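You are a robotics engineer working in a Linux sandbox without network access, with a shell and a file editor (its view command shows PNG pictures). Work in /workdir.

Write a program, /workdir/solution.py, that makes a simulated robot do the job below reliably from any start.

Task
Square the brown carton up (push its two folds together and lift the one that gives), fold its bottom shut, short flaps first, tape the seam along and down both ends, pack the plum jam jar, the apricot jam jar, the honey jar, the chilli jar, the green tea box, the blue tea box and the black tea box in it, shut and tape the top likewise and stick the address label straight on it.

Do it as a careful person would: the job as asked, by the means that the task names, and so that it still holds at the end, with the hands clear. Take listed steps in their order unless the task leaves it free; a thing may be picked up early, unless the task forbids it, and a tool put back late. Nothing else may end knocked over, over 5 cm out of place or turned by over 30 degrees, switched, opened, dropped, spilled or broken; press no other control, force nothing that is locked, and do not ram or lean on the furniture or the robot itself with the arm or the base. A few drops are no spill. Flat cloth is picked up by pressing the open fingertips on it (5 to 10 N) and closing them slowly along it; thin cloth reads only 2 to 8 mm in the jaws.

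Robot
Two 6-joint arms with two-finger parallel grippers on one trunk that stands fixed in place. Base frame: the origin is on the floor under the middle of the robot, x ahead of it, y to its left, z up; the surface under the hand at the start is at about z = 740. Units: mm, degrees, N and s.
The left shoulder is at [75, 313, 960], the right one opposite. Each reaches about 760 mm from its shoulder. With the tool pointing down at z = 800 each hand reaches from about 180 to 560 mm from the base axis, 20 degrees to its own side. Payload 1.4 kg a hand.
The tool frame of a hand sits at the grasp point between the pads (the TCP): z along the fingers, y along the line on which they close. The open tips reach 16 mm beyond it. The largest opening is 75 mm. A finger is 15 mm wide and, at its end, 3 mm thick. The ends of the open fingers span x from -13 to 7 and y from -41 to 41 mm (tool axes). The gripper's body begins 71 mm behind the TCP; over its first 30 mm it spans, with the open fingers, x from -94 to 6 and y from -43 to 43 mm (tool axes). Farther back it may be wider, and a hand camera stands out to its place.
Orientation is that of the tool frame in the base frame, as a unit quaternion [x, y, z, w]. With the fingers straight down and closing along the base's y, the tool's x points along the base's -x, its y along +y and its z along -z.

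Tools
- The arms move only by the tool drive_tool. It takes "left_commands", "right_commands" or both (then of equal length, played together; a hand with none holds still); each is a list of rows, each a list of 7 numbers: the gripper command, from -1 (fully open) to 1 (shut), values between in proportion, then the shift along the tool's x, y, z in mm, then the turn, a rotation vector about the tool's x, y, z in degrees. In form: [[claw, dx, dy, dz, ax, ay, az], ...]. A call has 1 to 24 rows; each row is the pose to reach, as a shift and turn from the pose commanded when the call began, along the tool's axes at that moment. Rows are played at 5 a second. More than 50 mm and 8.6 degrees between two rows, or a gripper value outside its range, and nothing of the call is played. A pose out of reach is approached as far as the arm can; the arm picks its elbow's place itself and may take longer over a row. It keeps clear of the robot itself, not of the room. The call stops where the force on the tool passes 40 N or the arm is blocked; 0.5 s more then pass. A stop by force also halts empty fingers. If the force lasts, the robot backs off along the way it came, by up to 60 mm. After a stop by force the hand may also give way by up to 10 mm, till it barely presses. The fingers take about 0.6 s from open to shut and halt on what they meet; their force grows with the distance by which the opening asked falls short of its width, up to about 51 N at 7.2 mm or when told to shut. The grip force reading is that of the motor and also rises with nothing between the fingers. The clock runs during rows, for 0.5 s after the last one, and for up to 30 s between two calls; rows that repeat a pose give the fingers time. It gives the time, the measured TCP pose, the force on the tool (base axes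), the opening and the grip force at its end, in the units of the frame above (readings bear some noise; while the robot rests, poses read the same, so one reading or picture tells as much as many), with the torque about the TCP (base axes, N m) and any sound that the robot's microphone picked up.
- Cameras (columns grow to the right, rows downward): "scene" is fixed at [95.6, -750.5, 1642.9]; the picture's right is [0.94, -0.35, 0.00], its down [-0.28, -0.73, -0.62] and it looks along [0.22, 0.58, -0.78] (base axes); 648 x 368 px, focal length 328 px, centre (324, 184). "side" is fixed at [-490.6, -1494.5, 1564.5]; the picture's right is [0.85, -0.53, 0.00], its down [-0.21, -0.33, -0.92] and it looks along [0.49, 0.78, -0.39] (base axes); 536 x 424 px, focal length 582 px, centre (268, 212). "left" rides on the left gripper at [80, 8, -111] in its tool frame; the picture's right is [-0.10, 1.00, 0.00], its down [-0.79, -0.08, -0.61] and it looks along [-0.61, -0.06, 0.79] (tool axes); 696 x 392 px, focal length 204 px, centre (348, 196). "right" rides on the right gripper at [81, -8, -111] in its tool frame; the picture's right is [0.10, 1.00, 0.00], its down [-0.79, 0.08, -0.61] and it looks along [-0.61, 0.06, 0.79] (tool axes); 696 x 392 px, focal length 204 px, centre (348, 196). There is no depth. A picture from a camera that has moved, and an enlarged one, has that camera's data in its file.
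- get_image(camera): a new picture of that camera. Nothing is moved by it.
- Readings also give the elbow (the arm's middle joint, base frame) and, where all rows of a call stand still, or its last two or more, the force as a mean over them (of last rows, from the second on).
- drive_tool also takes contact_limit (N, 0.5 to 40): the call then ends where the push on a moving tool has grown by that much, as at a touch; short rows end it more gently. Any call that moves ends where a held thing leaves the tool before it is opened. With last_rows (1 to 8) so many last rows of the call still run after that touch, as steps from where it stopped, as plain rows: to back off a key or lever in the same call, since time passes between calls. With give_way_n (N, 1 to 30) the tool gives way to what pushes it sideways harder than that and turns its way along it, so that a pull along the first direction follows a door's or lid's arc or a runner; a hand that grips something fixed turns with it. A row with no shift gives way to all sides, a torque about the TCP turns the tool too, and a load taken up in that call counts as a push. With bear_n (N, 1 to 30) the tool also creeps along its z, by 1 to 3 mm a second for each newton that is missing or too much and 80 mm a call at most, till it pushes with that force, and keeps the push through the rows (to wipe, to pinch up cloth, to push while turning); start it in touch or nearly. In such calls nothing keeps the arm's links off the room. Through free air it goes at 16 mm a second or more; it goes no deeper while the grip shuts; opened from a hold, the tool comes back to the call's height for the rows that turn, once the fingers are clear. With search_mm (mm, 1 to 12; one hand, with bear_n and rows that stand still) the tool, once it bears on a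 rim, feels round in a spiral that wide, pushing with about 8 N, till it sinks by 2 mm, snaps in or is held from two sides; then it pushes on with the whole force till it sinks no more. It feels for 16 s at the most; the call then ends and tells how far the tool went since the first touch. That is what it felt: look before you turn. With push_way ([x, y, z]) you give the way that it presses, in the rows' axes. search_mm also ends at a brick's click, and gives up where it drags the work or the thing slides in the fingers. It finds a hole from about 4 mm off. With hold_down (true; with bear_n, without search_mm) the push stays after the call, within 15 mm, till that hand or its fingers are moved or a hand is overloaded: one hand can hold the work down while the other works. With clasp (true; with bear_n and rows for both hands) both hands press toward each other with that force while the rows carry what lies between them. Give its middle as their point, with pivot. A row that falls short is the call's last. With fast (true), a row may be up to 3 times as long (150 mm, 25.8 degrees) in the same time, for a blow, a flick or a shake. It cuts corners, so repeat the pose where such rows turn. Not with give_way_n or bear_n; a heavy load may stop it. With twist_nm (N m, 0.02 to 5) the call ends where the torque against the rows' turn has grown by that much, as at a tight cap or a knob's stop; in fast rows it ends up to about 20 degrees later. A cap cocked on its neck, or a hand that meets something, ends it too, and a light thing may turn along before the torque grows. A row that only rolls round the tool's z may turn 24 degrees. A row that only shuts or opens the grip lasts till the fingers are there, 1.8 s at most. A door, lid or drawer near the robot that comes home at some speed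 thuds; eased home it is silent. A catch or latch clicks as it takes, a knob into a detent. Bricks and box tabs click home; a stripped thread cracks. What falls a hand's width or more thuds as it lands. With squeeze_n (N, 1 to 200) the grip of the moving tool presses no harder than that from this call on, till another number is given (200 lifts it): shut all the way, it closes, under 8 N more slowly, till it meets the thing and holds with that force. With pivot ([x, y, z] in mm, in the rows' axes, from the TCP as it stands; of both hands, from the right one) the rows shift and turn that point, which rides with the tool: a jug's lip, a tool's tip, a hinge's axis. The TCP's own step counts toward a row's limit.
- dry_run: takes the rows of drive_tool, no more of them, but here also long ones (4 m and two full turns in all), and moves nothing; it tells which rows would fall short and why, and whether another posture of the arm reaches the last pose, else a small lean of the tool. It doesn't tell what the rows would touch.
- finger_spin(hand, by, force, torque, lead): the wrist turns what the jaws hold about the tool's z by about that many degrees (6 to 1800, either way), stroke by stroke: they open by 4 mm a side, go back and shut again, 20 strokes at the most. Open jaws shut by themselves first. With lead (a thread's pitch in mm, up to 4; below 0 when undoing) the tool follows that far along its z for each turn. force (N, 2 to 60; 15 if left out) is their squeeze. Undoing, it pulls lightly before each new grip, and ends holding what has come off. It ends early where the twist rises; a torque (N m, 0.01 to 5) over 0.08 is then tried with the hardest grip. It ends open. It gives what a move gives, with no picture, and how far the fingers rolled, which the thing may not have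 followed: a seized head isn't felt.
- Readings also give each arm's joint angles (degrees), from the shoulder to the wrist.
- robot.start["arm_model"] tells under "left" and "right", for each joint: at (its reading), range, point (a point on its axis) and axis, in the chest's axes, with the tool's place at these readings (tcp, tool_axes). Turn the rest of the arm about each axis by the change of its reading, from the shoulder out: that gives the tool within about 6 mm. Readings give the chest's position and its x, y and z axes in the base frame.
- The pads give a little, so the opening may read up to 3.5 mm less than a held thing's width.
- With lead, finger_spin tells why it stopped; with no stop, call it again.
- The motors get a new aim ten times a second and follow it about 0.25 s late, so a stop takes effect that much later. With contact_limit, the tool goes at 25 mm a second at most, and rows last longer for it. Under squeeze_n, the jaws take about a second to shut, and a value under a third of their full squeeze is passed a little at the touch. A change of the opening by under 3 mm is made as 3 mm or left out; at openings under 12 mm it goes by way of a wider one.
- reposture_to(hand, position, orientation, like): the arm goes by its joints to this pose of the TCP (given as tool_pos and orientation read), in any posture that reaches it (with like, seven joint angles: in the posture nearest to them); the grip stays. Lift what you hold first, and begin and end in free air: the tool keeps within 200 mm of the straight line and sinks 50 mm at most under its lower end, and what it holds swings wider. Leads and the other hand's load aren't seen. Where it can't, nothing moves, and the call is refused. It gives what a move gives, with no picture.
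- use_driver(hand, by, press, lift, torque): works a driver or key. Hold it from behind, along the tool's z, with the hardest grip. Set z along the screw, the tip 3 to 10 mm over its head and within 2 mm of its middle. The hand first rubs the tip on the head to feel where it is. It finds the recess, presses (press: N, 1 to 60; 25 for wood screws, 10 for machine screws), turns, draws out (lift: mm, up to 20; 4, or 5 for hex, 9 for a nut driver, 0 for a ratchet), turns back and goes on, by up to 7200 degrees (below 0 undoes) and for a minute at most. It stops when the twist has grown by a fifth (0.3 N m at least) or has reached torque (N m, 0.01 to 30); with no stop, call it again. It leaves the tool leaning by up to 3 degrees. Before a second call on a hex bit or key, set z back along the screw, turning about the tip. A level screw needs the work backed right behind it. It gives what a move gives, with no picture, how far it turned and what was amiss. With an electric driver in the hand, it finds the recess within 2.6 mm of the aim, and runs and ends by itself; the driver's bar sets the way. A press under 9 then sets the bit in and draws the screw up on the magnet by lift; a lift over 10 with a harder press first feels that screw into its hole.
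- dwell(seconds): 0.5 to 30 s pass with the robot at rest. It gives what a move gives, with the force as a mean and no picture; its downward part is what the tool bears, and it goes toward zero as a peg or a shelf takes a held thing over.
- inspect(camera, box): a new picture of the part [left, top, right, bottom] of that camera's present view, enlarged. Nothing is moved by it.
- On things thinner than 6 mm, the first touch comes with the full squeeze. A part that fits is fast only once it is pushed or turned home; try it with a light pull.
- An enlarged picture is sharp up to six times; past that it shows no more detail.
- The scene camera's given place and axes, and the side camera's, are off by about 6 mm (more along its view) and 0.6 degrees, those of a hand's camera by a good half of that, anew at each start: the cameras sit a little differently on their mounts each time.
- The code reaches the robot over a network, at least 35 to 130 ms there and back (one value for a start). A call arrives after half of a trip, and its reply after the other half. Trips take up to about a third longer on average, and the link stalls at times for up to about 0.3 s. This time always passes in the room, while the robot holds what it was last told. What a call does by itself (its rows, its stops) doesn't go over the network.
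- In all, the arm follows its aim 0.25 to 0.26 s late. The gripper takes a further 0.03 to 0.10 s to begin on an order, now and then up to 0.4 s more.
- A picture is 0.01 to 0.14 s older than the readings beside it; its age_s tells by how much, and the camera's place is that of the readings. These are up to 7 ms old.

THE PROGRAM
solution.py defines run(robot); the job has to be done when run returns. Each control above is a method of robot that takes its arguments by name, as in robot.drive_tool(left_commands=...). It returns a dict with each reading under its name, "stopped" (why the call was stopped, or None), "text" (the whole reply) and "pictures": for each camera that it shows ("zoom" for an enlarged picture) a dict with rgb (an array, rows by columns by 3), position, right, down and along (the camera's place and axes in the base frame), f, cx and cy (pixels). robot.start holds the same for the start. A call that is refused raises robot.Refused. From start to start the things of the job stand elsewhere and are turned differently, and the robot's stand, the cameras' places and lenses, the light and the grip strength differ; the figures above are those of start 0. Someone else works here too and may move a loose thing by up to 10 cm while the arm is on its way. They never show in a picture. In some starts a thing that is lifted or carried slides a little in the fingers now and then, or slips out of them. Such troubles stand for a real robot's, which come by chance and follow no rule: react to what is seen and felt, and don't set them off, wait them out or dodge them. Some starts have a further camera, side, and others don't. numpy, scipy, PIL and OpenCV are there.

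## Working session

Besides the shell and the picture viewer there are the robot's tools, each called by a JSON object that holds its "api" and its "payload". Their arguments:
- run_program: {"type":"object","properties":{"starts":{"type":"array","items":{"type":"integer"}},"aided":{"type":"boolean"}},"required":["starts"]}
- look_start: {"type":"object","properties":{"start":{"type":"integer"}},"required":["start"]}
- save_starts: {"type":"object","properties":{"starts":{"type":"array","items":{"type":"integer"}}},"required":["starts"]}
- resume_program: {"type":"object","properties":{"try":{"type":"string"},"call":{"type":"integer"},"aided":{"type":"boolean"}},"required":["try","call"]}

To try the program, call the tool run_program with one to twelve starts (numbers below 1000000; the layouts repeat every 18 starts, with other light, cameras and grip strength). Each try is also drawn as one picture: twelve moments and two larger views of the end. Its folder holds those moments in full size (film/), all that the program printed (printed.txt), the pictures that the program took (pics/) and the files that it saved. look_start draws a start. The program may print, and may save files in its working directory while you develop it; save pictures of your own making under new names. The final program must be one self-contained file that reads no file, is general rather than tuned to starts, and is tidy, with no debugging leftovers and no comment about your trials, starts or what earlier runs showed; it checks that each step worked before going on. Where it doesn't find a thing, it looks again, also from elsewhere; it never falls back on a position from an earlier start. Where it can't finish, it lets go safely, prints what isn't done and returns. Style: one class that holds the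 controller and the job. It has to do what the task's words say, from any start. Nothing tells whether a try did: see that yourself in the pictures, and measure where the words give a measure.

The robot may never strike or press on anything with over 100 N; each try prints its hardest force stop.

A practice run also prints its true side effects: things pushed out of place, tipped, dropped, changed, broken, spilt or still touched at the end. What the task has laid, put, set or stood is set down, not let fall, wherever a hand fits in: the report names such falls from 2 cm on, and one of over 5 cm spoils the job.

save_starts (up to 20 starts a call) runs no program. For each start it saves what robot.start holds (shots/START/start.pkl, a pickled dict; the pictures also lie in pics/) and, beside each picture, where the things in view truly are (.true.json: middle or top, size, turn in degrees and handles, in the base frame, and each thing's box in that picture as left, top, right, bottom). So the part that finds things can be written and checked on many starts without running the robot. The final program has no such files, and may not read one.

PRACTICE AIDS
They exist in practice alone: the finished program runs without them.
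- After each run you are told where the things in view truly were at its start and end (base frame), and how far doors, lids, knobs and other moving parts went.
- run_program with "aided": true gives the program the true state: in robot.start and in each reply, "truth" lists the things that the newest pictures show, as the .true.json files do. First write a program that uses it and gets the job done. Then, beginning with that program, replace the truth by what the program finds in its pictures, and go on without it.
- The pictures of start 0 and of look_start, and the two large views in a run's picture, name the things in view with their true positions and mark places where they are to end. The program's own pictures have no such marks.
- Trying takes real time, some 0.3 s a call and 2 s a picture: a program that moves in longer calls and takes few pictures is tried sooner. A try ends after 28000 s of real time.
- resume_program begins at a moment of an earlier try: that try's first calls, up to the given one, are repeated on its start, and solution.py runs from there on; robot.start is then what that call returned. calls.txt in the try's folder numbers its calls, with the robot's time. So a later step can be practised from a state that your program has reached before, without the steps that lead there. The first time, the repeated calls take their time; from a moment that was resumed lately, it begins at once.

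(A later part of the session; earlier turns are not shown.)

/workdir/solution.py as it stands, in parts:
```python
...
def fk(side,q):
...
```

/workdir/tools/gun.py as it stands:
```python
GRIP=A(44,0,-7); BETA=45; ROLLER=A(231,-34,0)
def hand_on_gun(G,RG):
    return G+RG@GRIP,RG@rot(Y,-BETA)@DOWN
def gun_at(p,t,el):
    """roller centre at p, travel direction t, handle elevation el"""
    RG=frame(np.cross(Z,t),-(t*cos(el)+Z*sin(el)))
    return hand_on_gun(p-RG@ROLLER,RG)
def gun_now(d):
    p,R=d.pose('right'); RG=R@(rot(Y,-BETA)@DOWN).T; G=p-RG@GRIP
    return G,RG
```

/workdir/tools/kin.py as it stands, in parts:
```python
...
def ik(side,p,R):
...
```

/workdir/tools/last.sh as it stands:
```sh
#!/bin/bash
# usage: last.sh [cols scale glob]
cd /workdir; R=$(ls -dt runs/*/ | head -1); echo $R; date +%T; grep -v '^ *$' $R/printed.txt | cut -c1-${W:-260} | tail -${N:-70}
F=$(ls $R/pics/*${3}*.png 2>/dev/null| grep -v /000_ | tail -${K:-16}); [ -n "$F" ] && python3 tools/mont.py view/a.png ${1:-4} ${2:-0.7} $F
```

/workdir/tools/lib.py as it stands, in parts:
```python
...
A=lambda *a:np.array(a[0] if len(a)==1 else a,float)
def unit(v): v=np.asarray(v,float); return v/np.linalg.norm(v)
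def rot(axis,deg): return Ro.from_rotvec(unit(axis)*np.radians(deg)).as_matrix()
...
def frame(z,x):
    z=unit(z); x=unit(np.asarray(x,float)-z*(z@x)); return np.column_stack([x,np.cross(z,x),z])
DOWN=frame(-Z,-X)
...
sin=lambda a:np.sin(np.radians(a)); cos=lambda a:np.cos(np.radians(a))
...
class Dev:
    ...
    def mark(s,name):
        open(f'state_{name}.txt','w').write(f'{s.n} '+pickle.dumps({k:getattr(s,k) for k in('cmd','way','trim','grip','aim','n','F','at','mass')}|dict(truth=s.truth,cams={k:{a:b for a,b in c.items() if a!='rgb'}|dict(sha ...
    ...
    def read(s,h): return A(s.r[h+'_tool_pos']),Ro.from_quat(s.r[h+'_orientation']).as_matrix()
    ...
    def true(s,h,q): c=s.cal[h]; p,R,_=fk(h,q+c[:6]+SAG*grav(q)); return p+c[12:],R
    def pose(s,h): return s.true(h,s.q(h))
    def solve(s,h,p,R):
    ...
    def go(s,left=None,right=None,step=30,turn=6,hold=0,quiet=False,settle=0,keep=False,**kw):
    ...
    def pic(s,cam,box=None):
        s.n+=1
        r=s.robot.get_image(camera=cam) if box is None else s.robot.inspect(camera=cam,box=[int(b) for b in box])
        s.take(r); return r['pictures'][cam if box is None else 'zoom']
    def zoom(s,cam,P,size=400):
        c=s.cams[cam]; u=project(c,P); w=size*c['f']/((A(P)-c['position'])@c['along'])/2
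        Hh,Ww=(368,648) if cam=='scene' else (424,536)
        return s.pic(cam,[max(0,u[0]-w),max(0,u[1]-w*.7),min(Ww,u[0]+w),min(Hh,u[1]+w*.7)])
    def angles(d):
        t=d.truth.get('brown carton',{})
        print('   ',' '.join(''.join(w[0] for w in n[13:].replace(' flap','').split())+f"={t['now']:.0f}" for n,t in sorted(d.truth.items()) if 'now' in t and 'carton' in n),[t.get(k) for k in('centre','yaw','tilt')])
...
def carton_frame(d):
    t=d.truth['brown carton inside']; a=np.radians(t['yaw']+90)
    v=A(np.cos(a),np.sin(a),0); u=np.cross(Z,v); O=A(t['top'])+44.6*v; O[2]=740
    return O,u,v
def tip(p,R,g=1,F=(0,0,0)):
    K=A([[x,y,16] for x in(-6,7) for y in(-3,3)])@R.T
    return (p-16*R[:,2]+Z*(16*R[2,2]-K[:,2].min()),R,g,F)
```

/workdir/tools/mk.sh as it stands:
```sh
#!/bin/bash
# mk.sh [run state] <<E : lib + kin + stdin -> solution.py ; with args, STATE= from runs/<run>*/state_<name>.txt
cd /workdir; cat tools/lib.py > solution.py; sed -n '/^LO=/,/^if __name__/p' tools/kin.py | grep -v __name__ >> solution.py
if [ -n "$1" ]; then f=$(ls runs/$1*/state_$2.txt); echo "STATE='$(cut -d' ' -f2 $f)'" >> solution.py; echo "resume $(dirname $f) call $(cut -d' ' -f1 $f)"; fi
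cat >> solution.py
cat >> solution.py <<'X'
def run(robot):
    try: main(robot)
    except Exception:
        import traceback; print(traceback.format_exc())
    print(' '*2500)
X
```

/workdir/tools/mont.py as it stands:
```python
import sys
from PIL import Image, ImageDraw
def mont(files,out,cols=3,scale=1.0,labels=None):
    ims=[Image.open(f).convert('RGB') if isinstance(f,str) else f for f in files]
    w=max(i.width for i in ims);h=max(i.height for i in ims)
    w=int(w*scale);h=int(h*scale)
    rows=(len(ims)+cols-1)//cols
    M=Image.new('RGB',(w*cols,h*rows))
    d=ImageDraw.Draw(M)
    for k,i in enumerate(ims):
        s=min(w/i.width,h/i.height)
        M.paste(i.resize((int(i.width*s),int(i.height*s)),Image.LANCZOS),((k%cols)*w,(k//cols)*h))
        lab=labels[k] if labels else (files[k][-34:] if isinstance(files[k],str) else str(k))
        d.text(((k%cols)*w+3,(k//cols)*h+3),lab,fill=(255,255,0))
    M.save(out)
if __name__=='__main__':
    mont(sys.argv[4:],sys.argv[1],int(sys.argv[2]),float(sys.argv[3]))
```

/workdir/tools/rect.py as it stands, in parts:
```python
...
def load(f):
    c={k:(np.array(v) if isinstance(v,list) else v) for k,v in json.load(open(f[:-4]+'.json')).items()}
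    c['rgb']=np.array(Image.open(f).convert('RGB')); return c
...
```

View /workdir/view/a.png

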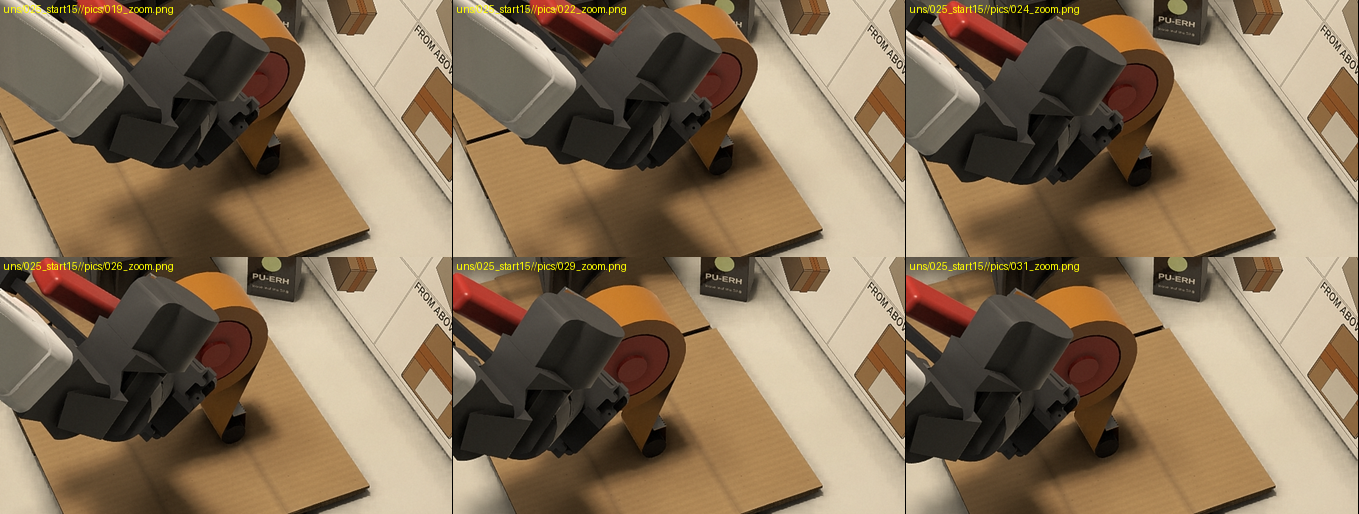

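```bash
cd /workdir
cat >> tools/lib.py <<'E'
def seg(a,b,n=None):
    a,b=A(a),A(b); n=n or int(np.linalg.norm(b-a)/7)+2
    return a+(b-a)*np.linspace(0,1,n)[:,None]
def hand_points(h,w):
    P=[];N=[]
    def add(name,p,r=0): P.append(np.c_[p,np.full(len(p),r)]); N.extend([name]*len(p))
    for s in(-1,1):
        for z in(16,10,4,-3,-10,-17,-24,-31,-38,-45,-52,-58,-65):
            x=np.interp(-z,[-16,0,20,40,55],[-6,-16,-33,-58,-92]); t=np.interp(-z,[-16,0,20,60],[3,8,14,25])
            for y in(w/2,w/2+t): add('tip' if z>0 else 'finger',seg((x,s*y,z),(7,s*y,z)))
    for z in(-71,-85):
        for a,b in(((-94,-43),(6,-43)),((6,-43),(6,43)),((6,43),(-94,43)),((-94,43),(-94,-43)),((-44,-43),(-44,43))): add('body',seg((*a,z),(*b,z)))
    add('motor',seg((-44,0,-114),(-44,0,-166)),29); y=8 if h=='left' else -8
    add('stalk',seg((-15,0,-125),(81,y,-125)),6); add('camera',A([[81,y,-120]]),16)
    return np.vstack(P),N
def arm_points(d,h,q,w):
    P,N=hand_points(h,w); p,R=d.true(h,q); pp,RR,(sh,el,wr,W)=fk(h,q); o=p-pp
    P=np.c_[P[:,:3]@R.T+p,P[:,3]]; ax=unit(W-wr); rad=unit(A(*(W-sh)[:2],0)); out=np.cross(ax,np.cross(Z,rad))
    for name,a,b,r in(('j5',W+out*50,W+out*70,32),('wrist',wr,W,30),('forearm',el,wr,32),('upper',sh,el,35)):
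        S=seg(a,b,8)+o; P=np.vstack([P,np.c_[S,np.full(8,r)]]); N=N+[name]*8
    return P,N
def box_dist(P,c,R,half):
    e=abs((P[:,:3]-c)@R)-half
    return np.linalg.norm(np.maximum(e,0),axis=1)+np.minimum(e.max(1),0)-P[:,3]
def carton_boxes(C,T,flap={},shear=90):
    """T columns: u, tube axis (towards 'top'), w. flap angles by name e.g. 'left-','back+'"""
    B={}; u,v,w=T.T
    for name,n,off,e,half,hh in(('left',u,118.3,w,85,47),('right',-u,118.3,w,85,47),('back',w,85,u,120,50.5),('front',-w,85,u,120,50.5)):
        B[name]=(C+n*off,np.column_stack([e,v,n]),A(half,hh,1.75))
        for s,k in((1,'+'),(-1,'-')):
            a=flap.get(name+k,0); f=s*v*cos(a)-n*sin(a)
            B[name+k]=(C+n*off+s*v*hh+f*43,np.column_stack([e,f,np.cross(e,f)]),A(half-3.5,43,1.75))
    return B
def clearance(d,h,pose,w,B,skip=()):
    P,N=arm_points(d,h,d.solve(h,*pose[:2]),w); out={}
    for k,b in B.items():
        D=box_dist(P,*b)
        for part in set(N):
            if (part,k) in skip or part in skip or k in skip: continue
            out[part,k]=D[[n==part for n in N]].min()
    return ' '.join(f'{a}/{b}={x:.0f}' for (a,b),x in sorted(out.items(),key=lambda t:t[1])[:4])
TABLE={'table':(A(500,0,640),np.eye(3),A(400,900,100))}
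E
cat > tools/pin.py <<'E'
def tube(C,u,b): T=rot(u,b); return A(C),T@np.column_stack([u,np.cross(u,Z),Z])
def pinch(h,C,T,rel,g,back=0,du=0):
    u,v,w=T.T; s=1 if h=='left' else -1
    R=rot(u,rel)@frame(v,-w)
    return C+u*(s*118.3+du)-v*115-w*30-R[:,2]*back,R,g
def stand_up(d,C0,u0,C1,u1,look=lambda:0,du=0):
    zc=lambda b:740+136.5*sin(b)+87*cos(b)
    def at(b,lift=0):
        C=C0+(C1-C0)*b/90; return tube(A(C[0],C[1],zc(b)+lift),unit(u0+(u1-u0)*b/90),b)
    both=lambda *L:{h:[pinch(h,*at(b,l),*a) for b,l,*a in L] for h in H}
    d.go(**both((0,130,40,-.2,60,du)),quiet=True)
    d.go(**both((0,30,25,-.2,45,du),(0,0,25,-.2,35,du),(0,0,25,-.2,0,du)),hold=1,step=20)
    d.go(**both((0,0,25,1,0,du)),hold=4); look()
    for h in H: d.mass[h]=(.06,A(-30,0,100))
    d.go(**both((0,12,25,1),(15,15,25,1),(30,15,25,1),(45,12,25,1),(45,-2,25,1)),step=20,turn=5,hold=1); look()
    for h in H:
        d.go(**{h:[pinch(h,*at(45),25,.4)]*3+[pinch(h,*at(45),-20,.4)]+[pinch(h,*at(45),-20,1)]*4})
    look()
    d.go(**both((45,12,-20,1),(60,15,-20,1),(75,15,-20,1),(90,10,-20,1),(90,-3,-20,1)),step=20,turn=5,hold=1); look()
    for h in H: d.mass[h]=(0,np.zeros(3))
    d.go(**both(*[(90,0,-20,0)]*4,(90,40,-25,0,20)),quiet=True); look()
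E
(cat tools/pin.py; cat <<'E'
def main(robot):
    d=Dev(robot,state=STATE); O,u,v=carton_frame(d)
    def look(): d.zoom('side',A(400,0,900),650); d.angles()
    a=d.truth['brown carton right wall']['now']
    stand_up(d,O,u,A(430,-20,0),Y,look,du=-55*cos(a))
    d.pic('scene'); d.mark('up')
E
) | tools/mk.sh 019 sq
cat > tools/off.py <<'E'
import sys,pickle; sys.path.insert(0,'/workdir')
from solution import *
class Fake: start=pickle.load(open('/workdir/shots/15/start.pkl','rb'))
d=Dev(Fake())
E
python3 - <<'E'
exec(open('/workdir/tools/off.py').read())
zc=lambda b:740+136.5*sin(b)+87*cos(b)
for b,rel,x,y,w in((0,25,474,-71,45),(0,25,430,0,45),(45,25,450,-45,22),(45,-20,450,-45,22),(90,-20,430,-20,37)):
    C,T=tube(A(x,y,zc(b)),Y,b); B=carton_boxes(C,T)|TABLE
    for h in H: p=pinch(h,C,T,rel,1); print(b,rel,h,d.solve(h,*p[:2]).round(),clearance(d,h,p,w,B))
E
```

```text
resume runs/019_start15 call 22
0 25 left [ 59.  27. 144. -44. 141.  38.] finger/back-=2 body/back-=3 body/left-=8 camera/table=18
0 25 right [ 34.  27. 167. -73. 120.  12.] finger/back-=2 body/back-=3 body/right-=8 camera/table=18
0 25 left [ 59.  20. 164. -56. 141.  39.] finger/back-=2 body/back-=3 body/left-=8 camera/table=18
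0 25 right [ 55.  23. 161. -54. 139.  28.] finger/back-=2 body/back-=3 body/right-=8 camera/table=18
45 25 left [ 41.  11.  96.  54. 103.  43.] finger/back-=2 body/back-=3 body/left-=8 tip/left-=9
45 25 right [ 27.   4. 105.  54.  99.  22.] finger/back-=2 body/back-=3 body/right-=8 tip/right-=9
45 -20 left [ 58. -10. 136.  -0. 141.  38.] tip/left-=9 finger/left-=9 finger/front-=36 body/left-=47
45 -20 right [ 41. -23. 149.  -3. 127.  16.] tip/right-=9 finger/right-=9 finger/front-=36 body/right-=47
90 -20 left [ 33.  16.  81.  61. 101.  35.] tip/left-=17 finger/left-=17 finger/front-=36 body/left-=47
90 -20 right [27. 16. 83. 64. 99. 21.] tip/right-=17 finger/right-=17 finger/front-=36 body/right-=47
```

```bash
cd /workdir; sed -i 's/-v\*115-w\*30/-v*122-w*32/' tools/pin.py solution.py
```

```text
(no output)
```

{"api": "resume_program", "payload": {"try": "runs/019_start15", "call": 22, "aided": true}}

```text
start 15: the program ran to its end; ended at 73 s after 14 calls; force stops 0; side effects: none; picture: runs/026_start15/film.png
truly, at the start (base frame, mm): brown carton middle [463.0, 70.0, 742.0], turned -90.0 degrees; plum jam jar middle [343.0, 237.0, 771.0], turned -158.0 degrees; brown carton inside top [418.0, 70.0, 828.0], turned -90.0 degrees; apricot jam jar middle [340.0, 377.0, 771.0], turned 73.0 degrees; honey jar middle [478.0, 342.0, 771.0], turned -95.0 degrees; chilli jar middle [429.0, 412.0, 771.0], turned 163.0 degrees; green tea box middle [541.0, 331.0, 774.0], turned 80.0 degrees; blue tea box middle [631.0, 294.0, 774.0], turned 121.0 degrees; black tea box middle [644.0, 83.0, 774.0], turned -38.0 degrees; address label middle [513.0, -455.0, 815.0], turned -90.0 degrees; brown carton back bottom flap middle [369.0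, -100.0, 752.0], turned to 0.0 degrees (shut 90.0, open 0.0); brown carton front bottom flap middle [369.0, 70.0, 742.0], turned to 0.0 degrees (shut 90.0, open 0.0); brown carton right bottom flap middle [373.0, -135.0, 745.0], turned to -0.0 degrees (shut 90.0, open 0.0); brown carton left bottom flap middle [373.0, 105.0, 749.0], turned to 0.0 degrees (shut 90.0, open 0.0); brown carton back wall middle [463.0, -100.0, 752.0], turned to 178.0 degrees (shut 90.0, open 0.0); brown carton right wall middle [463.0, -135.0, 745.0], turned to 2.0 degrees (shut 90.0, open 0.0)
truly, at the end (base frame, mm): brown carton middle [475.0, -71.0, 742.0], turned -89.0 degrees; plum jam jar middle [343.0, 237.0, 771.0], turned -158.0 degrees; apricot jam jar middle [340.0, 377.0, 771.0], turned 73.0 degrees; honey jar middle [478.0, 342.0, 771.0], turned -95.0 degrees; chilli jar middle [429.0, 412.0, 771.0], turned 163.0 degrees; green tea box middle [541.0, 331.0, 774.0], turned 80.0 degrees; blue tea box middle [631.0, 294.0, 774.0], turned 121.0 degrees; black tea box middle [648.0, 82.0, 774.0], turned -33.0 degrees; address label middle [513.0, -455.0, 815.0], turned -90.0 degrees; brown carton back bottom flap middle [381.0, -97.0, 914.0], turned to -0.1 degrees (shut 90.0, open 0.0); brown carton back wall middle [475.0, -95.0, 914.0], turned to 98.2 degrees (shut 90.0, open 0.0); brown carton left bottom flap middle [382.0, 37.0, 828.0], turned to -0.0 degrees (shut 90.0, open 0.0); brown carton right bottom flap middle [387.0, -207.0, 827.0], turned to 0.0 degrees (shut 90.0, open 0.0); brown carton back top flap middle [569.0, -93.0, 914.0], turned to -0.0 degrees (shut 90.0, open 0.0); brown carton left wall middle [472.0, 39.0, 828.0], turned to 81.8 degrees (shut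 90.0, open 0.0); brown carton right wall middle [477.0, -205.0, 828.0], turned to 81.8 degrees (shut 90.0, open 0.0)
truly, parts that move: brown carton back bottom flap turns from 90 (shut) to 0 (open) degrees: 0 at the start, -0.1 to 0 on the way, -0.1 at the end; brown carton front bottom flap turns from 90 (shut) to 0 (open) degrees: 0 at the start, 0 to 1.3 on the way, 1.3 at the end; brown carton right bottom flap turns from 90 (shut) to 0 (open) degrees: -0 at the start, -0 to -0 on the way, 0 at the end; brown carton left bottom flap turns from 90 (shut) to 0 (open) degrees: 0 at the start, 0 to 0 on the way, -0 at the end; brown carton back wall turns from 90 (shut) to 0 (open) degrees: 178 at the start, 98.2 to 178 on the way, 98.2 at the end; brown carton right wall turns from 90 (shut) to 0 (open) degrees: 2 at the start, 2 to 81.8 on the way, 81.8 at the end; brown carton right top flap turns from 90 (shut) to 0 (open) degrees: 0 at the start, 0 to 0 on the way, 0 at the end; brown carton left wall turns from 90 (shut) to 0 (open) degrees: 81.8 at the start, 81.8 to 81.8 on the way, 81.8 at the end
```

```bash
cd /workdir; W=150 tools/last.sh 3 0.7 zoom
```

```text
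runs/026_start15/
10:02:51
!! out of reach right [ 314.  -200.2  844. ] [ 39.  -7. 173. -42. 125.  15.] [ 1.  1.  0. -1.  3. -1.]
  ## 24 left hand out of reach, approached as far as the arm can: row 4 (row 4: the arm would meet the robot's body; short by 4.0 mm and 0.0 degrees)
  ## 24 right hand out of reach, approached as far as the arm can: row 4 (row 4: the arm would meet the robot's body; short by 5.0 mm and 1.0 degrees)
[24] go t=54 l p=[304.2  41.8 881.1] e=[-46.5   4.7  86.1] r=[ 1.7  6.7 -0. ] F=[-0.5  0.1  0.5] w=44.9 q=[ 67   5 135   5 143  55] 
[24] go t=54 r p=[ 306.6 -205.3  881.6] e=[-48.2  -5.8  86.6] r=[-1.9  8.   0.1] F=[ 1.7 -0.8  2.4] w=45.6 q=[ 36 -27 164  -8 120  16] 
[25] go t=56 l p=[307.3  37.  884.5] e=[-43.4  -0.1  89.5] r=[ 0.5  5.4 -0. ] F=[ 0.4 -0.2  1.4] w=0.0 q=[ 67   5 135   3 144  55] 
[25] go t=56 r p=[ 312.  -202.5  887.2] e=[-42.8  -3.1  92.2] r=[-0.9  5.9 -0.2] F=[-0.7  0.3  1.6] w=0.0 q=[ 36 -27 164 -10 121  16] 
    bb=0 bw=98 fb=1 lb=-0 lt=2 lw=82 rb=0 rt=0 rw=82 [[474.0, -71.0, 742.0], -89.0, 0]
[27] go t=60 l p=[ 312.3   70.6 1043.7] e=[-30.1  -1.1  84. ] r=[ 2.1  5.2 -0.1] F=[ 0.  -0.9  1.4] w=0.0 q=[ 45  13  73  81 102  47] 
[27] go t=60 r p=[ 316.8 -164.5 1044.5] e=[-27.7   0.4  84.8] r=[-1.7  6.5 -1.6] F=[1.2 0.9 2.3] w=0.0 q=[29  6 83 81 99 25] 
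    bb=-0 bt=-0 bw=98 fb=1 lb=-0 lt=2 lw=82 rb=0 rt=0 rw=82 [[475.0, -71.0, 742.0], -89.0, 0]
[29] go t=64 l p=[ 311.5   72.2 1057.1] e=[-30.8   0.5  95.4] r=[1.6 4.6 0.4] F=[ 1.7 -1.4  1.3] w=0.0 q=[ 64 -13 111  41 143  49] 
[30] go t=68 r p=[ 316.8 -165.3 1057.9] e=[-27.6  -0.4  96.3] r=[-1.1  4.9 -1.2] F=[0.  0.2 2.4] w=0.0 q=[ 45 -29 124  35 130  23] 
    bb=-0 bt=-0 bw=98 fb=1 lb=-0 lt=2 lw=82 rb=0 rt=0 rw=82 [[475.0, -71.0, 742.0], -89.0, 0]
  ## 32 left hand out of reach, approached as far as the arm can: row 12 (row 12: joint 4 at its end (1 is at the shoulder); short by 6.0 mm and 3.0 d
  ## 32 right hand out of reach, approached as far as the arm can: row 12 (row 12: joint 4 at its end (1 is at the shoulder); short by 6.0 mm and 4.0 
[32] go t=72 l p=[ 366.    89.4 1099.8] e=[-32.   -8.9 104.3] r=[ 0.8 -3.5 -0.2] F=[-1.6  1.3 -2.9] w=0.0 q=[ 39  17  54  85 105  39] 
[32] go t=72 r p=[ 363.6 -141.8 1096.9] e=[-34.4  -3.5 101.4] r=[-1.1 -2.7 -0.7] F=[-2.  -0.7 -2.7] w=0.0 q=[ 30  14  61  87 103  25] 
    bb=-0 bt=-0 bw=98 fb=1 lb=-0 lt=2 lw=82 rb=0 rt=0 rw=82 [[475.0, -71.0, 742.0], -89.0, 0]
  ## 34 right hand out of reach, approached as far as the arm can: row 1 (row 1: joint 4 at its end (1 is at the shoulder); short by 7.0 mm and 1.0 de
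    bb=-0 bt=-0 bw=98 fb=1 lb=-0 lt=2 lw=82 rb=0 rt=0 rw=82 [[475.0, -71.0, 742.0], -89.0, 0]
```

View /workdir/view/a.png

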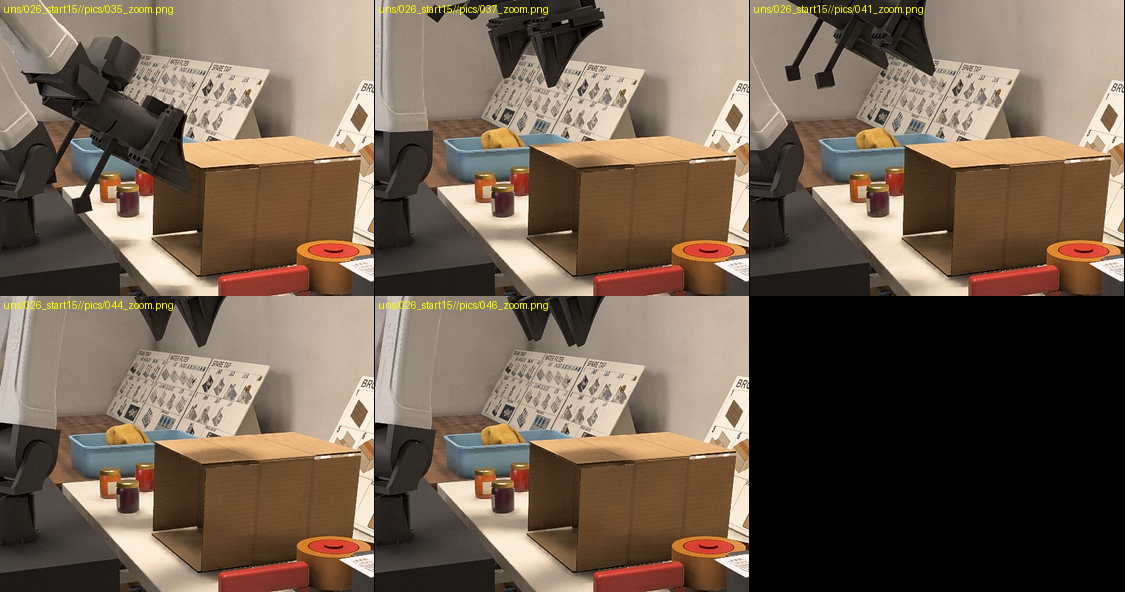

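```bash
cd /workdir
cat > /tmp/s.py <<'E'
exec(open('/workdir/tools/off.py').read())
ROLLER=A(231,-34,0);GRIP=A(44,0,-7)
def pose(p,t,el,beta):
    RG=frame(np.cross(Z,t),-(t*cos(el)+Z*sin(el))); G=p-RG@ROLLER
    return G+RG@GRIP,RG@rot(Y,-beta)@DOWN
path=[(-135,-45,95),(-135,10,92),(-60,12,65),(60,12,45),(130,8,40),(135,-50,38),(135,-50,65)]
res=[]
for phi in range(-120,61,15):   # 0: towards robot, negative: towards left
  t=rot(Z,phi)@-X
  best=[]
  for beta in(-20,0,15,30,45,55):
    for x in(400,430,460,490):
      for y in(-150,-100,-50,0,50):
        m=99;Q=[]
        for top in(927,841):
            for s,z,el in path:
                q,mm=ik('right',*pose(A(x,y,top+z)+t*s,t,el,beta)); m=min(m,mm); Q.append(q)
        best.append((round(m),beta,x,y))
  best.sort(reverse=True); print(phi,t.round(1),best[:3],[b for b in best if b[1]==45][:1],[b for b in best if b[1]==30][:1])
E
python3 /tmp/s.py
```

```text
-120 [0.5 0.9 0. ] [(-60, 0, 490, -50), (-60, 0, 490, -100), (-60, 0, 490, -150)] [(-177, 45, 400, -150)] [(-136, 30, 400, -150)]
-105 [0.3 1.  0. ] [(-47, -20, 490, 0), (-49, 15, 400, -100), (-51, -20, 490, -50)] [(-123, 45, 400, -150)] [(-73, 30, 400, -150)]
-90 [-0.  1.  0.] [(-51, -20, 400, 50), (-52, -20, 430, 50), (-54, -20, 460, 50)] [(-58, 45, 400, -150)] [(-57, 30, 430, -100)]
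-75 [-0.3  1.   0. ] [(-51, -20, 460, -150), (-51, -20, 430, -150), (-51, -20, 400, -150)] [(-54, 45, 490, -150)] [(-56, 30, 490, -100)]
-60 [-0.5  0.9  0. ] [(-46, 55, 400, -150), (-46, -20, 430, -150), (-46, -20, 400, -150)] [(-50, 45, 400, -100)] [(-52, 30, 490, -150)]
-45 [-0.7  0.7  0. ] [(-40, 30, 490, -150), (-42, 15, 400, -150), (-43, 30, 460, -150)] [(-47, 45, 490, -150)] [(-40, 30, 490, -150)]
-30 [-0.9  0.5  0. ] [(-28, 30, 490, -150), (-30, 30, 460, -150), (-31, 15, 490, -150)] [(-33, 45, 460, -150)] [(-28, 30, 490, -150)]
-15 [-1.   0.3  0. ] [(-16, 30, 400, -150), (-22, 30, 430, -100), (-23, 15, 490, -100)] [(-35, 45, 400, -50)] [(-16, 30, 400, -150)]
0 [-1.  0.  0.] [(-24, 15, 430, 0), (-24, 15, 400, 0), (-27, 15, 430, 50)] [(-76, 45, 400, -50)] [(-44, 30, 400, 0)]
15 [-1.  -0.3  0. ] [(-60, 0, 460, 50), (-60, 0, 460, 0), (-60, 0, 430, 50)] [(-118, 45, 400, -150)] [(-105, 30, 400, -50)]
30 [-0.9 -0.5  0. ] [(-128, 0, 400, -150), (-129, -20, 430, -150), (-130, -20, 400, -150)] [(-147, 45, 400, -150)] [(-143, 30, 400, -150)]
45 [-0.7 -0.7  0. ] [(-121, -20, 400, -150), (-134, -20, 400, -100), (-146, 0, 400, -150)] [(-167, 45, 400, -150)] [(-166, 30, 400, -150)]
60 [-0.5 -0.9  0. ] [(-130, -20, 400, -150), (-150, -20, 400, -100), (-155, 0, 400, -150)] [(-177, 45, 400, -150)] [(-177, 30, 400, -150)]
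```

```bash
cd /workdir; cat >> tools/gun.py <<'E'
def take_gun(d,G,RG):
    p,R=hand_on_gun(G,RG)
    d.go(right=[(p+RG@A(-40,0,140),R,-1),(p+RG@A(-25,0,40),R,-.3),(p,R)],settle=1,step=20,quiet=True); d.go(right=(None,None,1),hold=4,quiet=True)
    d.mass['right']=(.45,R.T@RG@(A(105,15,0)-GRIP)); d.at['right']=R.T@RG@(ROLLER-GRIP)
    d.go(right=(p+Z*60,R),step=15)
def gun_on(p,n,t,el,F=0,pull=0):
    RG=frame(np.cross(n,t),-(t*cos(el)+n*sin(el)))
    return (*hand_on_gun(p+n*12-RG@ROLLER,RG),1,-n*F+t*pull)
E
(cat tools/gun.py; cat <<'E'
def main(robot):
    d=Dev(robot,state=STATE); O,u,v=carton_frame(d); P=lambda a,b,c:O+a*u+b*v+c*Z
    d.go(right=(A(330,-330,1000),rot(Y,-45)@DOWN),quiet=True)
    take_gun(d,A(383,-329,769),np.eye(3))
    RL=rot(v,-45)@frame(-Z,-v)
    d.go(left=[tip(P(150,0,200),RL),tip(P(135,0,85),RL),tip(P(108,0,85),RL)],step=20)
    def look(): d.zoom('scene',P(-130,0,85),400); G,RG=gun_now(d); print('   roller',np.column_stack([u,v,Z]).T@(G+RG@ROLLER-O))
    d.go(right=[(A(400,-400,900),rot(Z,20)@rot(Y,-45)@DOWN),gun_on(P(-170,-30,110),-u,v,135)],step=20); d.mark('ready')
    for a,b,el,F in((-132,-30,130,0),(-132,-30,130,4),(-132,-15,130,4),(-132,-15,130,8),(-132,10,130,8),(-132,40,130,8),(-160,40,130,0)):
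        d.go(right=gun_on(P(a,b,87),-u,v,el,F),left=tip(P(108,0,85),RL,1,-F*u),step=8,turn=4,hold=2); look()
    d.angles(); print([n for n in d.truth if 'carton' not in n])
E
) | tools/mk.sh 019 sq; python3 - <<'E'
exec(open('/workdir/tools/off.py').read())
for el in(130,110,90,70):
  for b in(-30,40):
    p=gun_on(A(474+b,-203,827),-Y,X,el); print(el,b,d.solve('right',*p[:2]).round())
E
```

```text
resume runs/019_start15 call 22
130 -30 [-28.   1. 149.  20.  46. -77.]
130 40 [-21.  12. 137.  15.  48. -68.]
110 -30 [ -31.   24.  119.   49.   46. -109.]
110 40 [ -25.   34.  103.   50.   46. -101.]
!! out of reach right [ 410. -402.  820.] [ -25.   40.   92.   66.   54. -116.] [  1.   3.   0.  -8.   4. -12.]
90 -30 [ -25.   40.   92.   66.   54. -116.]
90 40 [ -22.   54.   65.   77.   51. -116.]
70 -30 [ -18.   58.   57.   84.   61. -116.]
70 40 [ -17.   68.   36.   86.   57. -116.]
```

{"api": "resume_program", "payload": {"try": "runs/019_start15", "call": 22, "aided": true}}

```text
start 15: the program ran to its end; ended at 77 s after 20 calls; force stops 0; side effects: parcel gun is still touched; picture: runs/027_start15/film.png
truly, at the start (base frame, mm): brown carton middle [463.0, 70.0, 742.0], turned -90.0 degrees; plum jam jar middle [343.0, 237.0, 771.0], turned -158.0 degrees; brown carton inside top [418.0, 70.0, 828.0], turned -90.0 degrees; apricot jam jar middle [340.0, 377.0, 771.0], turned 73.0 degrees; honey jar middle [478.0, 342.0, 771.0], turned -95.0 degrees; chilli jar middle [429.0, 412.0, 771.0], turned 163.0 degrees; green tea box middle [541.0, 331.0, 774.0], turned 80.0 degrees; blue tea box middle [631.0, 294.0, 774.0], turned 121.0 degrees; black tea box middle [644.0, 83.0, 774.0], turned -38.0 degrees; address label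 middle [513.0, -455.0, 815.0], turned -90.0 degrees; brown carton back bottom flap middle [369.0, -100.0, 752.0], turned to 0.0 degrees (shut 90.0, open 0.0); brown carton front bottom flap middle [369.0, 70.0, 742.0], turned to 0.0 degrees (shut 90.0, open 0.0); brown carton right bottom flap middle [373.0, -135.0, 745.0], turned to -0.0 degrees (shut 90.0, open 0.0); brown carton left bottom flap middle [373.0, 105.0, 749.0], turned to 0.0 degrees (shut 90.0, open 0.0); brown carton back wall middle [463.0, -100.0, 752.0], turned to 178.0 degrees (shut 90.0, open 0.0); brown carton right wall middle [463.0, -135.0, 745.0], turned to 2.0 degrees (shut 90.0, open 0.0)
truly, at the end (base frame, mm): brown carton middle [477.0, -37.0, 742.0], turned -91.0 degrees; plum jam jar middle [343.0, 237.0, 771.0], turned -158.0 degrees; apricot jam jar middle [340.0, 377.0, 771.0], turned 73.0 degrees; honey jar middle [478.0, 342.0, 771.0], turned -95.0 degrees; chilli jar middle [429.0, 412.0, 771.0], turned 163.0 degrees; green tea box middle [541.0, 331.0, 774.0], turned 80.0 degrees; blue tea box middle [631.0, 294.0, 774.0], turned 121.0 degrees; black tea box middle [648.0, 82.0, 774.0], turned -33.0 degrees; address label middle [513.0, -455.0, 815.0], turned -90.0 degrees; brown carton left wall middle [478.0, 39.0, 817.0], turned to 57.8 degrees (shut 90.0, open 0.0); red tape gun middle [391.0, -321.0, 831.0], turned 51.0 degrees; brown carton left bottom flap middle [388.0, 41.0, 817.0], turned to -0.0 degrees (shut 90.0, open 0.0); brown carton left top flap middle [568.0, 36.0, 816.0], turned to 1.2 degrees (shut 90.0, open 0.0); brown carton front bottom flap middle [383.0, -36.0, 743.0], turned to 1.2 degrees (shut 90.0, open 0.0); brown carton front top flap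 middle [571.0, -39.0, 742.0], turned to 0.0 degrees (shut 90.0, open 0.0); brown carton right bottom flap middle [384.0, -202.0, 815.0], turned to 1.3 degrees (shut 90.0, open 0.0)
truly, parts that move: brown carton back bottom flap turns from 90 (shut) to 0 (open) degrees: 0 at the start, 0 to 0 on the way, 0 at the end; brown carton front bottom flap turns from 90 (shut) to 0 (open) degrees: 0 at the start, 0 to 1.2 on the way, 1.2 at the end; brown carton right bottom flap turns from 90 (shut) to 0 (open) degrees: -0 at the start, -0 to 1.3 on the way, 1.3 at the end; brown carton left bottom flap turns from 90 (shut) to 0 (open) degrees: 0 at the start, 0 to 0 on the way, -0 at the end; brown carton back wall turns from 90 (shut) to 0 (open) degrees: 178 at the start, 98.2 to 178 on the way, 101.7 at the end; brown carton right wall turns from 90 (shut) to 0 (open) degrees: 2 at the start, 2 to 81.8 on the way, 80.2 at the end; brown carton right top flap turns from 90 (shut) to 0 (open) degrees: 0 at the start, 0 to 0 on the way, 0 at the end; brown carton left wall turns from 90 (shut) to 0 (open) degrees: 81.8 at the start, 38.7 to 81.8 on the way, 57.8 at the end
```

```bash
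cd /workdir; W=150 tools/last.sh 4 0.6 zoom | grep -v ' l p='
```

```text
runs/027_start15/
10:07:41
[26] go t=59 r p=[ 431.9 -329.9  824.2] e=[ 4.9 -0.9  2.2] r=[-0.6 -1.2 -0.3] F=[ 0.  -0.5 -5.5] w=21.8 q=[ -5  12 142 -20  87  -7] 
[28] go t=65 r p=[ 293.1 -364.   839.7] e=[-0.4  0.6 -3.3] r=[ 0.1  1.3 -1. ] F=[ 0.5  0.8 -4.3] w=21.8 q=[-34  -1 145  29  47 -79] 
[29] go t=67 r p=[ 304.8 -345.5  819.5] e=[ 1.7 -5.9 -0.5] r=[-0.8 -0.1 -1.1] F=[-0.5 -2.3 -3.7] w=21.8 q=[-29   3 147  20  47 -78] 
   roller [-152.7  -26.    85.3]
[31] go t=69 r p=[ 301.7 -342.7  817.3] e=[-1.3 -3.1 -2.7] r=[-0.1  0.7 -0.8] F=[-1.2 -4.2 -3.8] w=21.8 q=[-29   4 147  21  47 -79] 
   roller [-149.1  -29.6   82.4]
[33] go t=70 r p=[ 317.8 -343.   819.3] e=[-0.2 -3.6 -0.7] r=[-0.6  0.3 -0.4] F=[-2.6 -4.7 -3.6] w=21.8 q=[-27   5 144  19  47 -77] 
   roller [-148.7  -14.3   84.2]
[35] go t=72 r p=[ 316.3 -340.9  818.6] e=[-1.7 -1.5 -1.4] r=[-0.2  0.7 -0.5] F=[-1.  -6.5 -3.9] w=21.8 q=[-26   5 145  19  47 -76] 
   roller [-146.7  -15.7   83.4]
[37] go t=73 r p=[ 332.4 -317.8  818. ] e=[-10.6  21.2  -2. ] r=[2.8 0.6 4.7] F=[-1.6 -0.7 -4. ] w=21.8 q=[-22  10 141  20  44 -76] 
   roller [-111.6  -10.4   89.8]
[39] go t=75 r p=[ 364.  -312.   819.4] e=[-9.  26.5 -0.6] r=[3.4 0.3 5. ] F=[-1.6 -0.8 -3.3] w=21.8 q=[-19  14 135  18  44 -72] 
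   roller [-105.8   20.4   93.3]
[41] go t=77 r p=[ 374.4 -367.1  824. ] e=[ 0.9 -0.6  4. ] r=[ 0.7 -0.8  0.2] F=[-1.4  1.1 -3.6] w=21.8 q=[-27  16 130  23  45 -77] 
   roller [-172.3   40.4   94.6]
    bb=0 bw=102 fb=1 ft=0 lb=-0 lt=1 lw=58 rb=1 rt=0 rw=80 [[477.0, -37.0, 742.0], -91.0, 0]
['plum jam jar', 'apricot jam jar', 'honey jar', 'chilli jar', 'green tea box', 'blue tea box', 'black tea box', 'address label', 'red tape gun', 'lab
```

View /workdir/view/a.png

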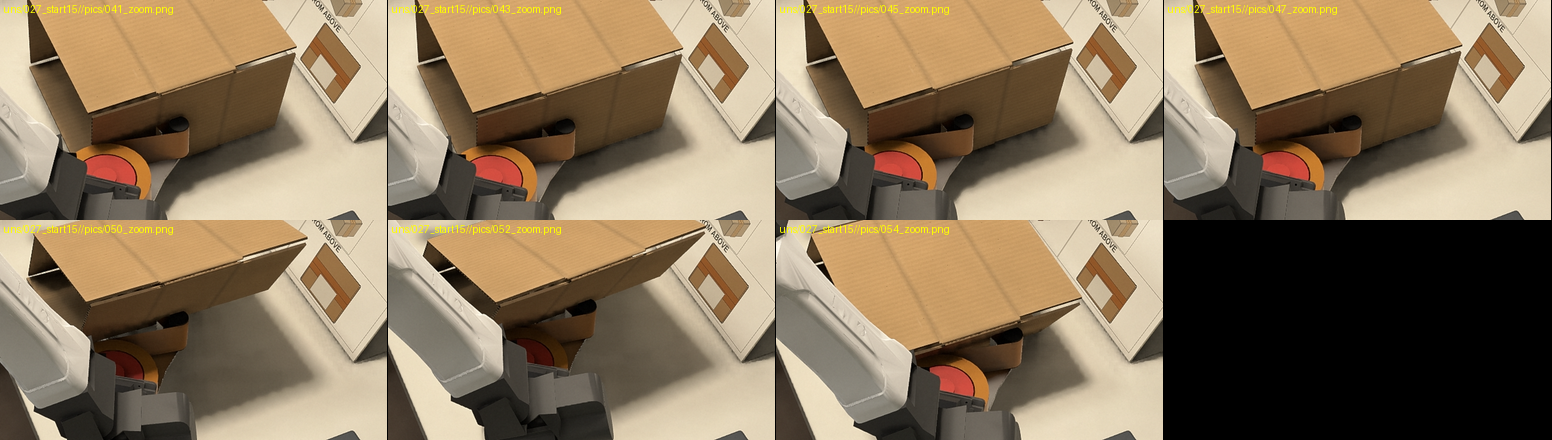

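```bash
cd /workdir
cat > tools/turn.py <<'E'
def tube(C,u,b): T=rot(u,b); return A(C),T@np.column_stack([u,np.cross(u,Z),Z])
def clasp(h,Q,u,pitch,gap=0,F=0,half=120,lean=42,roll=0):
    s=1 if h=='left' else -1; v=np.cross(u,Z)
    dd=v*cos(pitch)-Z*sin(pitch); z=-s*u*sin(lean)+dd*cos(lean)
    R=frame(z,-v*sin(pitch)-Z*cos(pitch))@rot(Z,roll)
    return Q+s*u*(half+gap+2)-R@A(0,0,16),R,1,-s*u*F
def turn(d,Q0,u0,Q1,u1,lift,half=120,F=6,p0=35,p1=100,look=lambda:0):
    both=lambda *L:{h:[clasp(h,*a,half=half) for a in L] for h in H}
    d.go(**both((Q0+Z*150,u0,60,60)),quiet=True)
    d.go(**both((Q0+Z*20,u0,p0,25),(Q0,u0,p0,20)),hold=2,settle=1)
    d.go(**both((Q0,u0,p0,0),(Q0,u0,p0,0,F)),step=8,hold=2); look()
    L=[]
    for t in np.linspace(0,1,9):
        Q=Q0+(Q1-Q0)*t; Q[2]=lift(90*t)+15
        L.append((Q,unit(u0+(u1-u0)*t),p0+(p1-p0)*t,0,F))
    for k in(L[:1],L[1:3],L[3:5],L[5:7],L[7:]): d.go(**both(*k),step=15,turn=4,hold=1); look()
    d.go(**both((Q1-Z*5,u1,p1,0,F)),step=5,hold=1); look()
    d.go(**both((Q1,u1,p1,0,0),(Q1,u1,p1,25,0)),step=10,quiet=True)
    d.go(**both((Q1+Z*50,u1,70,80,0)),quiet=True)
E
(cat tools/turn.py; cat <<'E'
def main(robot):
    d=Dev(robot,state=STATE); O,u,v=carton_frame(d)
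    def look(): d.zoom('side',A(420,0,900),650); d.angles()
    a=d.truth['brown carton right wall']['now']; Q=O-90*cos(a)*u+90*Z-30*v
    turn(d,Q,u,A(430,-20,740+166.5),Y,lambda b:740+166.5*sin(b)+90*cos(b),look=look)
    d.pic('scene'); look(); d.mark('up')
E
) | tools/mk.sh 019 sq; python3 - <<'E'
exec(open('/workdir/tools/off.py').read())
G={'roll':(A(509,-301,769),np.eye(3),A(54,54,29)),'handle':(A(383,-329,769),np.eye(3),A(65,11,13)),'plat':(A(0,0,865),np.eye(3),A(160,500,25)),'feeder':(A(539,-455,777),np.eye(3),A(80,60,38))}
for b,pitch,x,y in((0,35,474,-83),(0,35,430,0),(45,67,450,-45),(90,100,430,-20)):
    C,T=tube(A(x,y,740+136.5*sin(b)+87*cos(b)),Y,b); B=carton_boxes(C,T)|TABLE|G
    for h in H: p=clasp(h,C-T[:,1]*30,Y,pitch); print(b,h,d.solve(h,*p[:2]).round(),clearance(d,h,p,0,B,skip=('tip','upper')))
E
```

```text
resume runs/019_start15 call 22
0 left [ 26.  24. 141. -53.  70.  19.] finger/left=8 finger/left-=8 finger/back=25 body/left-=28
0 right [ -4.  22. 142. -35.  45.  -8.] finger/right-=8 finger/right=8 camera/handle=21 finger/back=25
0 left [ 13.  15. 157. -56.  59.  12.] finger/left=8 finger/left-=8 finger/back=25 body/left-=28
0 right [ 13.  19. 152. -50.  59.   5.] finger/right=8 finger/right-=8 finger/back=25 body/right-=28
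45 left [ 16.  13. 112.  17.  56.  22.] finger/left=8 finger/left-=8 finger/back=28 body/left-=28
45 right [  2.  16. 107.  33.  49.  -1.] finger/right=8 finger/right-=8 finger/back=28 body/right-=28
90 left [10. 38. 78. 61. 47. 17.] finger/left-=8 finger/left=8 body/left-=28 finger/back-=31
90 right [ 5. 44. 70. 73. 48.  3.] finger/right-=8 finger/right=8 body/right-=28 finger/back-=31
```

{"api": "resume_program", "payload": {"try": "runs/019_start15", "call": 22, "aided": true}}

```text
start 15: the program ran to its end; ended at 72 s after 21 calls; force stops 0; side effects: none; picture: runs/028_start15/film.png
truly, at the start (base frame, mm): brown carton middle [463.0, 70.0, 742.0], turned -90.0 degrees; plum jam jar middle [343.0, 237.0, 771.0], turned -158.0 degrees; brown carton inside top [418.0, 70.0, 828.0], turned -90.0 degrees; apricot jam jar middle [340.0, 377.0, 771.0], turned 73.0 degrees; honey jar middle [478.0, 342.0, 771.0], turned -95.0 degrees; chilli jar middle [429.0, 412.0, 771.0], turned 163.0 degrees; green tea box middle [541.0, 331.0, 774.0], turned 80.0 degrees; blue tea box middle [631.0, 294.0, 774.0], turned 121.0 degrees; black tea box middle [644.0, 83.0, 774.0], turned -38.0 degrees; address label middle [513.0, -455.0, 815.0], turned -90.0 degrees; brown carton back bottom flap middle [369.0, -100.0, 752.0], turned to 0.0 degrees (shut 90.0, open 0.0); brown carton front bottom flap middle [369.0, 70.0, 742.0], turned to 0.0 degrees (shut 90.0, open 0.0); brown carton right bottom flap middle [373.0, -135.0, 745.0], turned to -0.0 degrees (shut 90.0, open 0.0); brown carton left bottom flap middle [373.0, 105.0, 749.0], turned to 0.0 degrees (shut 90.0, open 0.0); brown carton back wall middle [463.0, -100.0, 752.0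], turned to 178.0 degrees (shut 90.0, open 0.0); brown carton right wall middle [463.0, -135.0, 745.0], turned to 2.0 degrees (shut 90.0, open 0.0)
truly, at the end (base frame, mm): brown carton middle [341.0, -17.0, 876.0], turned -87.0 degrees; plum jam jar middle [343.0, 237.0, 771.0], turned -158.0 degrees; brown carton inside top [427.0, -13.0, 921.0], turned -87.0 degrees; apricot jam jar middle [340.0, 377.0, 771.0], turned 73.0 degrees; honey jar middle [478.0, 342.0, 771.0], turned -95.0 degrees; chilli jar middle [429.0, 412.0, 771.0], turned 163.0 degrees; green tea box middle [541.0, 331.0, 774.0], turned 80.0 degrees; blue tea box middle [631.0, 294.0, 774.0], turned 121.0 degrees; black tea box middle [648.0, 82.0, 774.0], turned -33.0 degrees; address label middle [513.0, -455.0, 815.0], turned -90.0 degrees; brown carton left bottom flap middle [422.0, 103.0, 966.0], turned to -0.0 degrees (shut 90.0, open 0.0); brown carton right bottom flap middle [433.0, -141.0, 966.0], turned to 0.0 degrees (shut 90.0, open 0.0); brown carton right wall middle [433.0, -141.0, 876.0], turned to 85.4 degrees (shut 90.0, open 0.0); brown carton left wall middle [422.0, 103.0, 876.0], turned to 85.4 degrees (shut 90.0, open 0.0); brown carton right top flap middle [433.0, -141.0, 787.0], turned to 0.0 degrees (shut 90.0, open 0.0); brown carton left top flap middle [422.0, 102.0, 787.0], turned to 1.2 degrees (shut 90.0, open 0.0)
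truly, parts that move: brown carton back bottom flap turns from 90 (shut) to 0 (open) degrees: 0 at the start, 0 to 0 on the way, 0 at the end; brown carton front bottom flap turns from 90 (shut) to 0 (open) degrees: 0 at the start, 0 to 0 on the way, 0 at the end; brown carton right bottom flap turns from 90 (shut) to 0 (open) degrees: -0 at the start, -0 to -0 on the way, 0 at the end; brown carton left bottom flap turns from 90 (shut) to 0 (open) degrees: 0 at the start, 0 to 0 on the way, -0 at the end; brown carton back wall turns from 90 (shut) to 0 (open) degrees: 178 at the start, 98.2 to 178 on the way, 98.2 at the end; brown carton right wall turns from 90 (shut) to 0 (open) degrees: 2 at the start, 2 to 85.5 on the way, 85.4 at the end; brown carton right top flap turns from 90 (shut) to 0 (open) degrees: 0 at the start, 0 to 0 on the way, 0 at the end; brown carton left wall turns from 90 (shut) to 0 (open) degrees: 81.8 at the start, 81.8 to 85.5 on the way, 85.4 at the end
```

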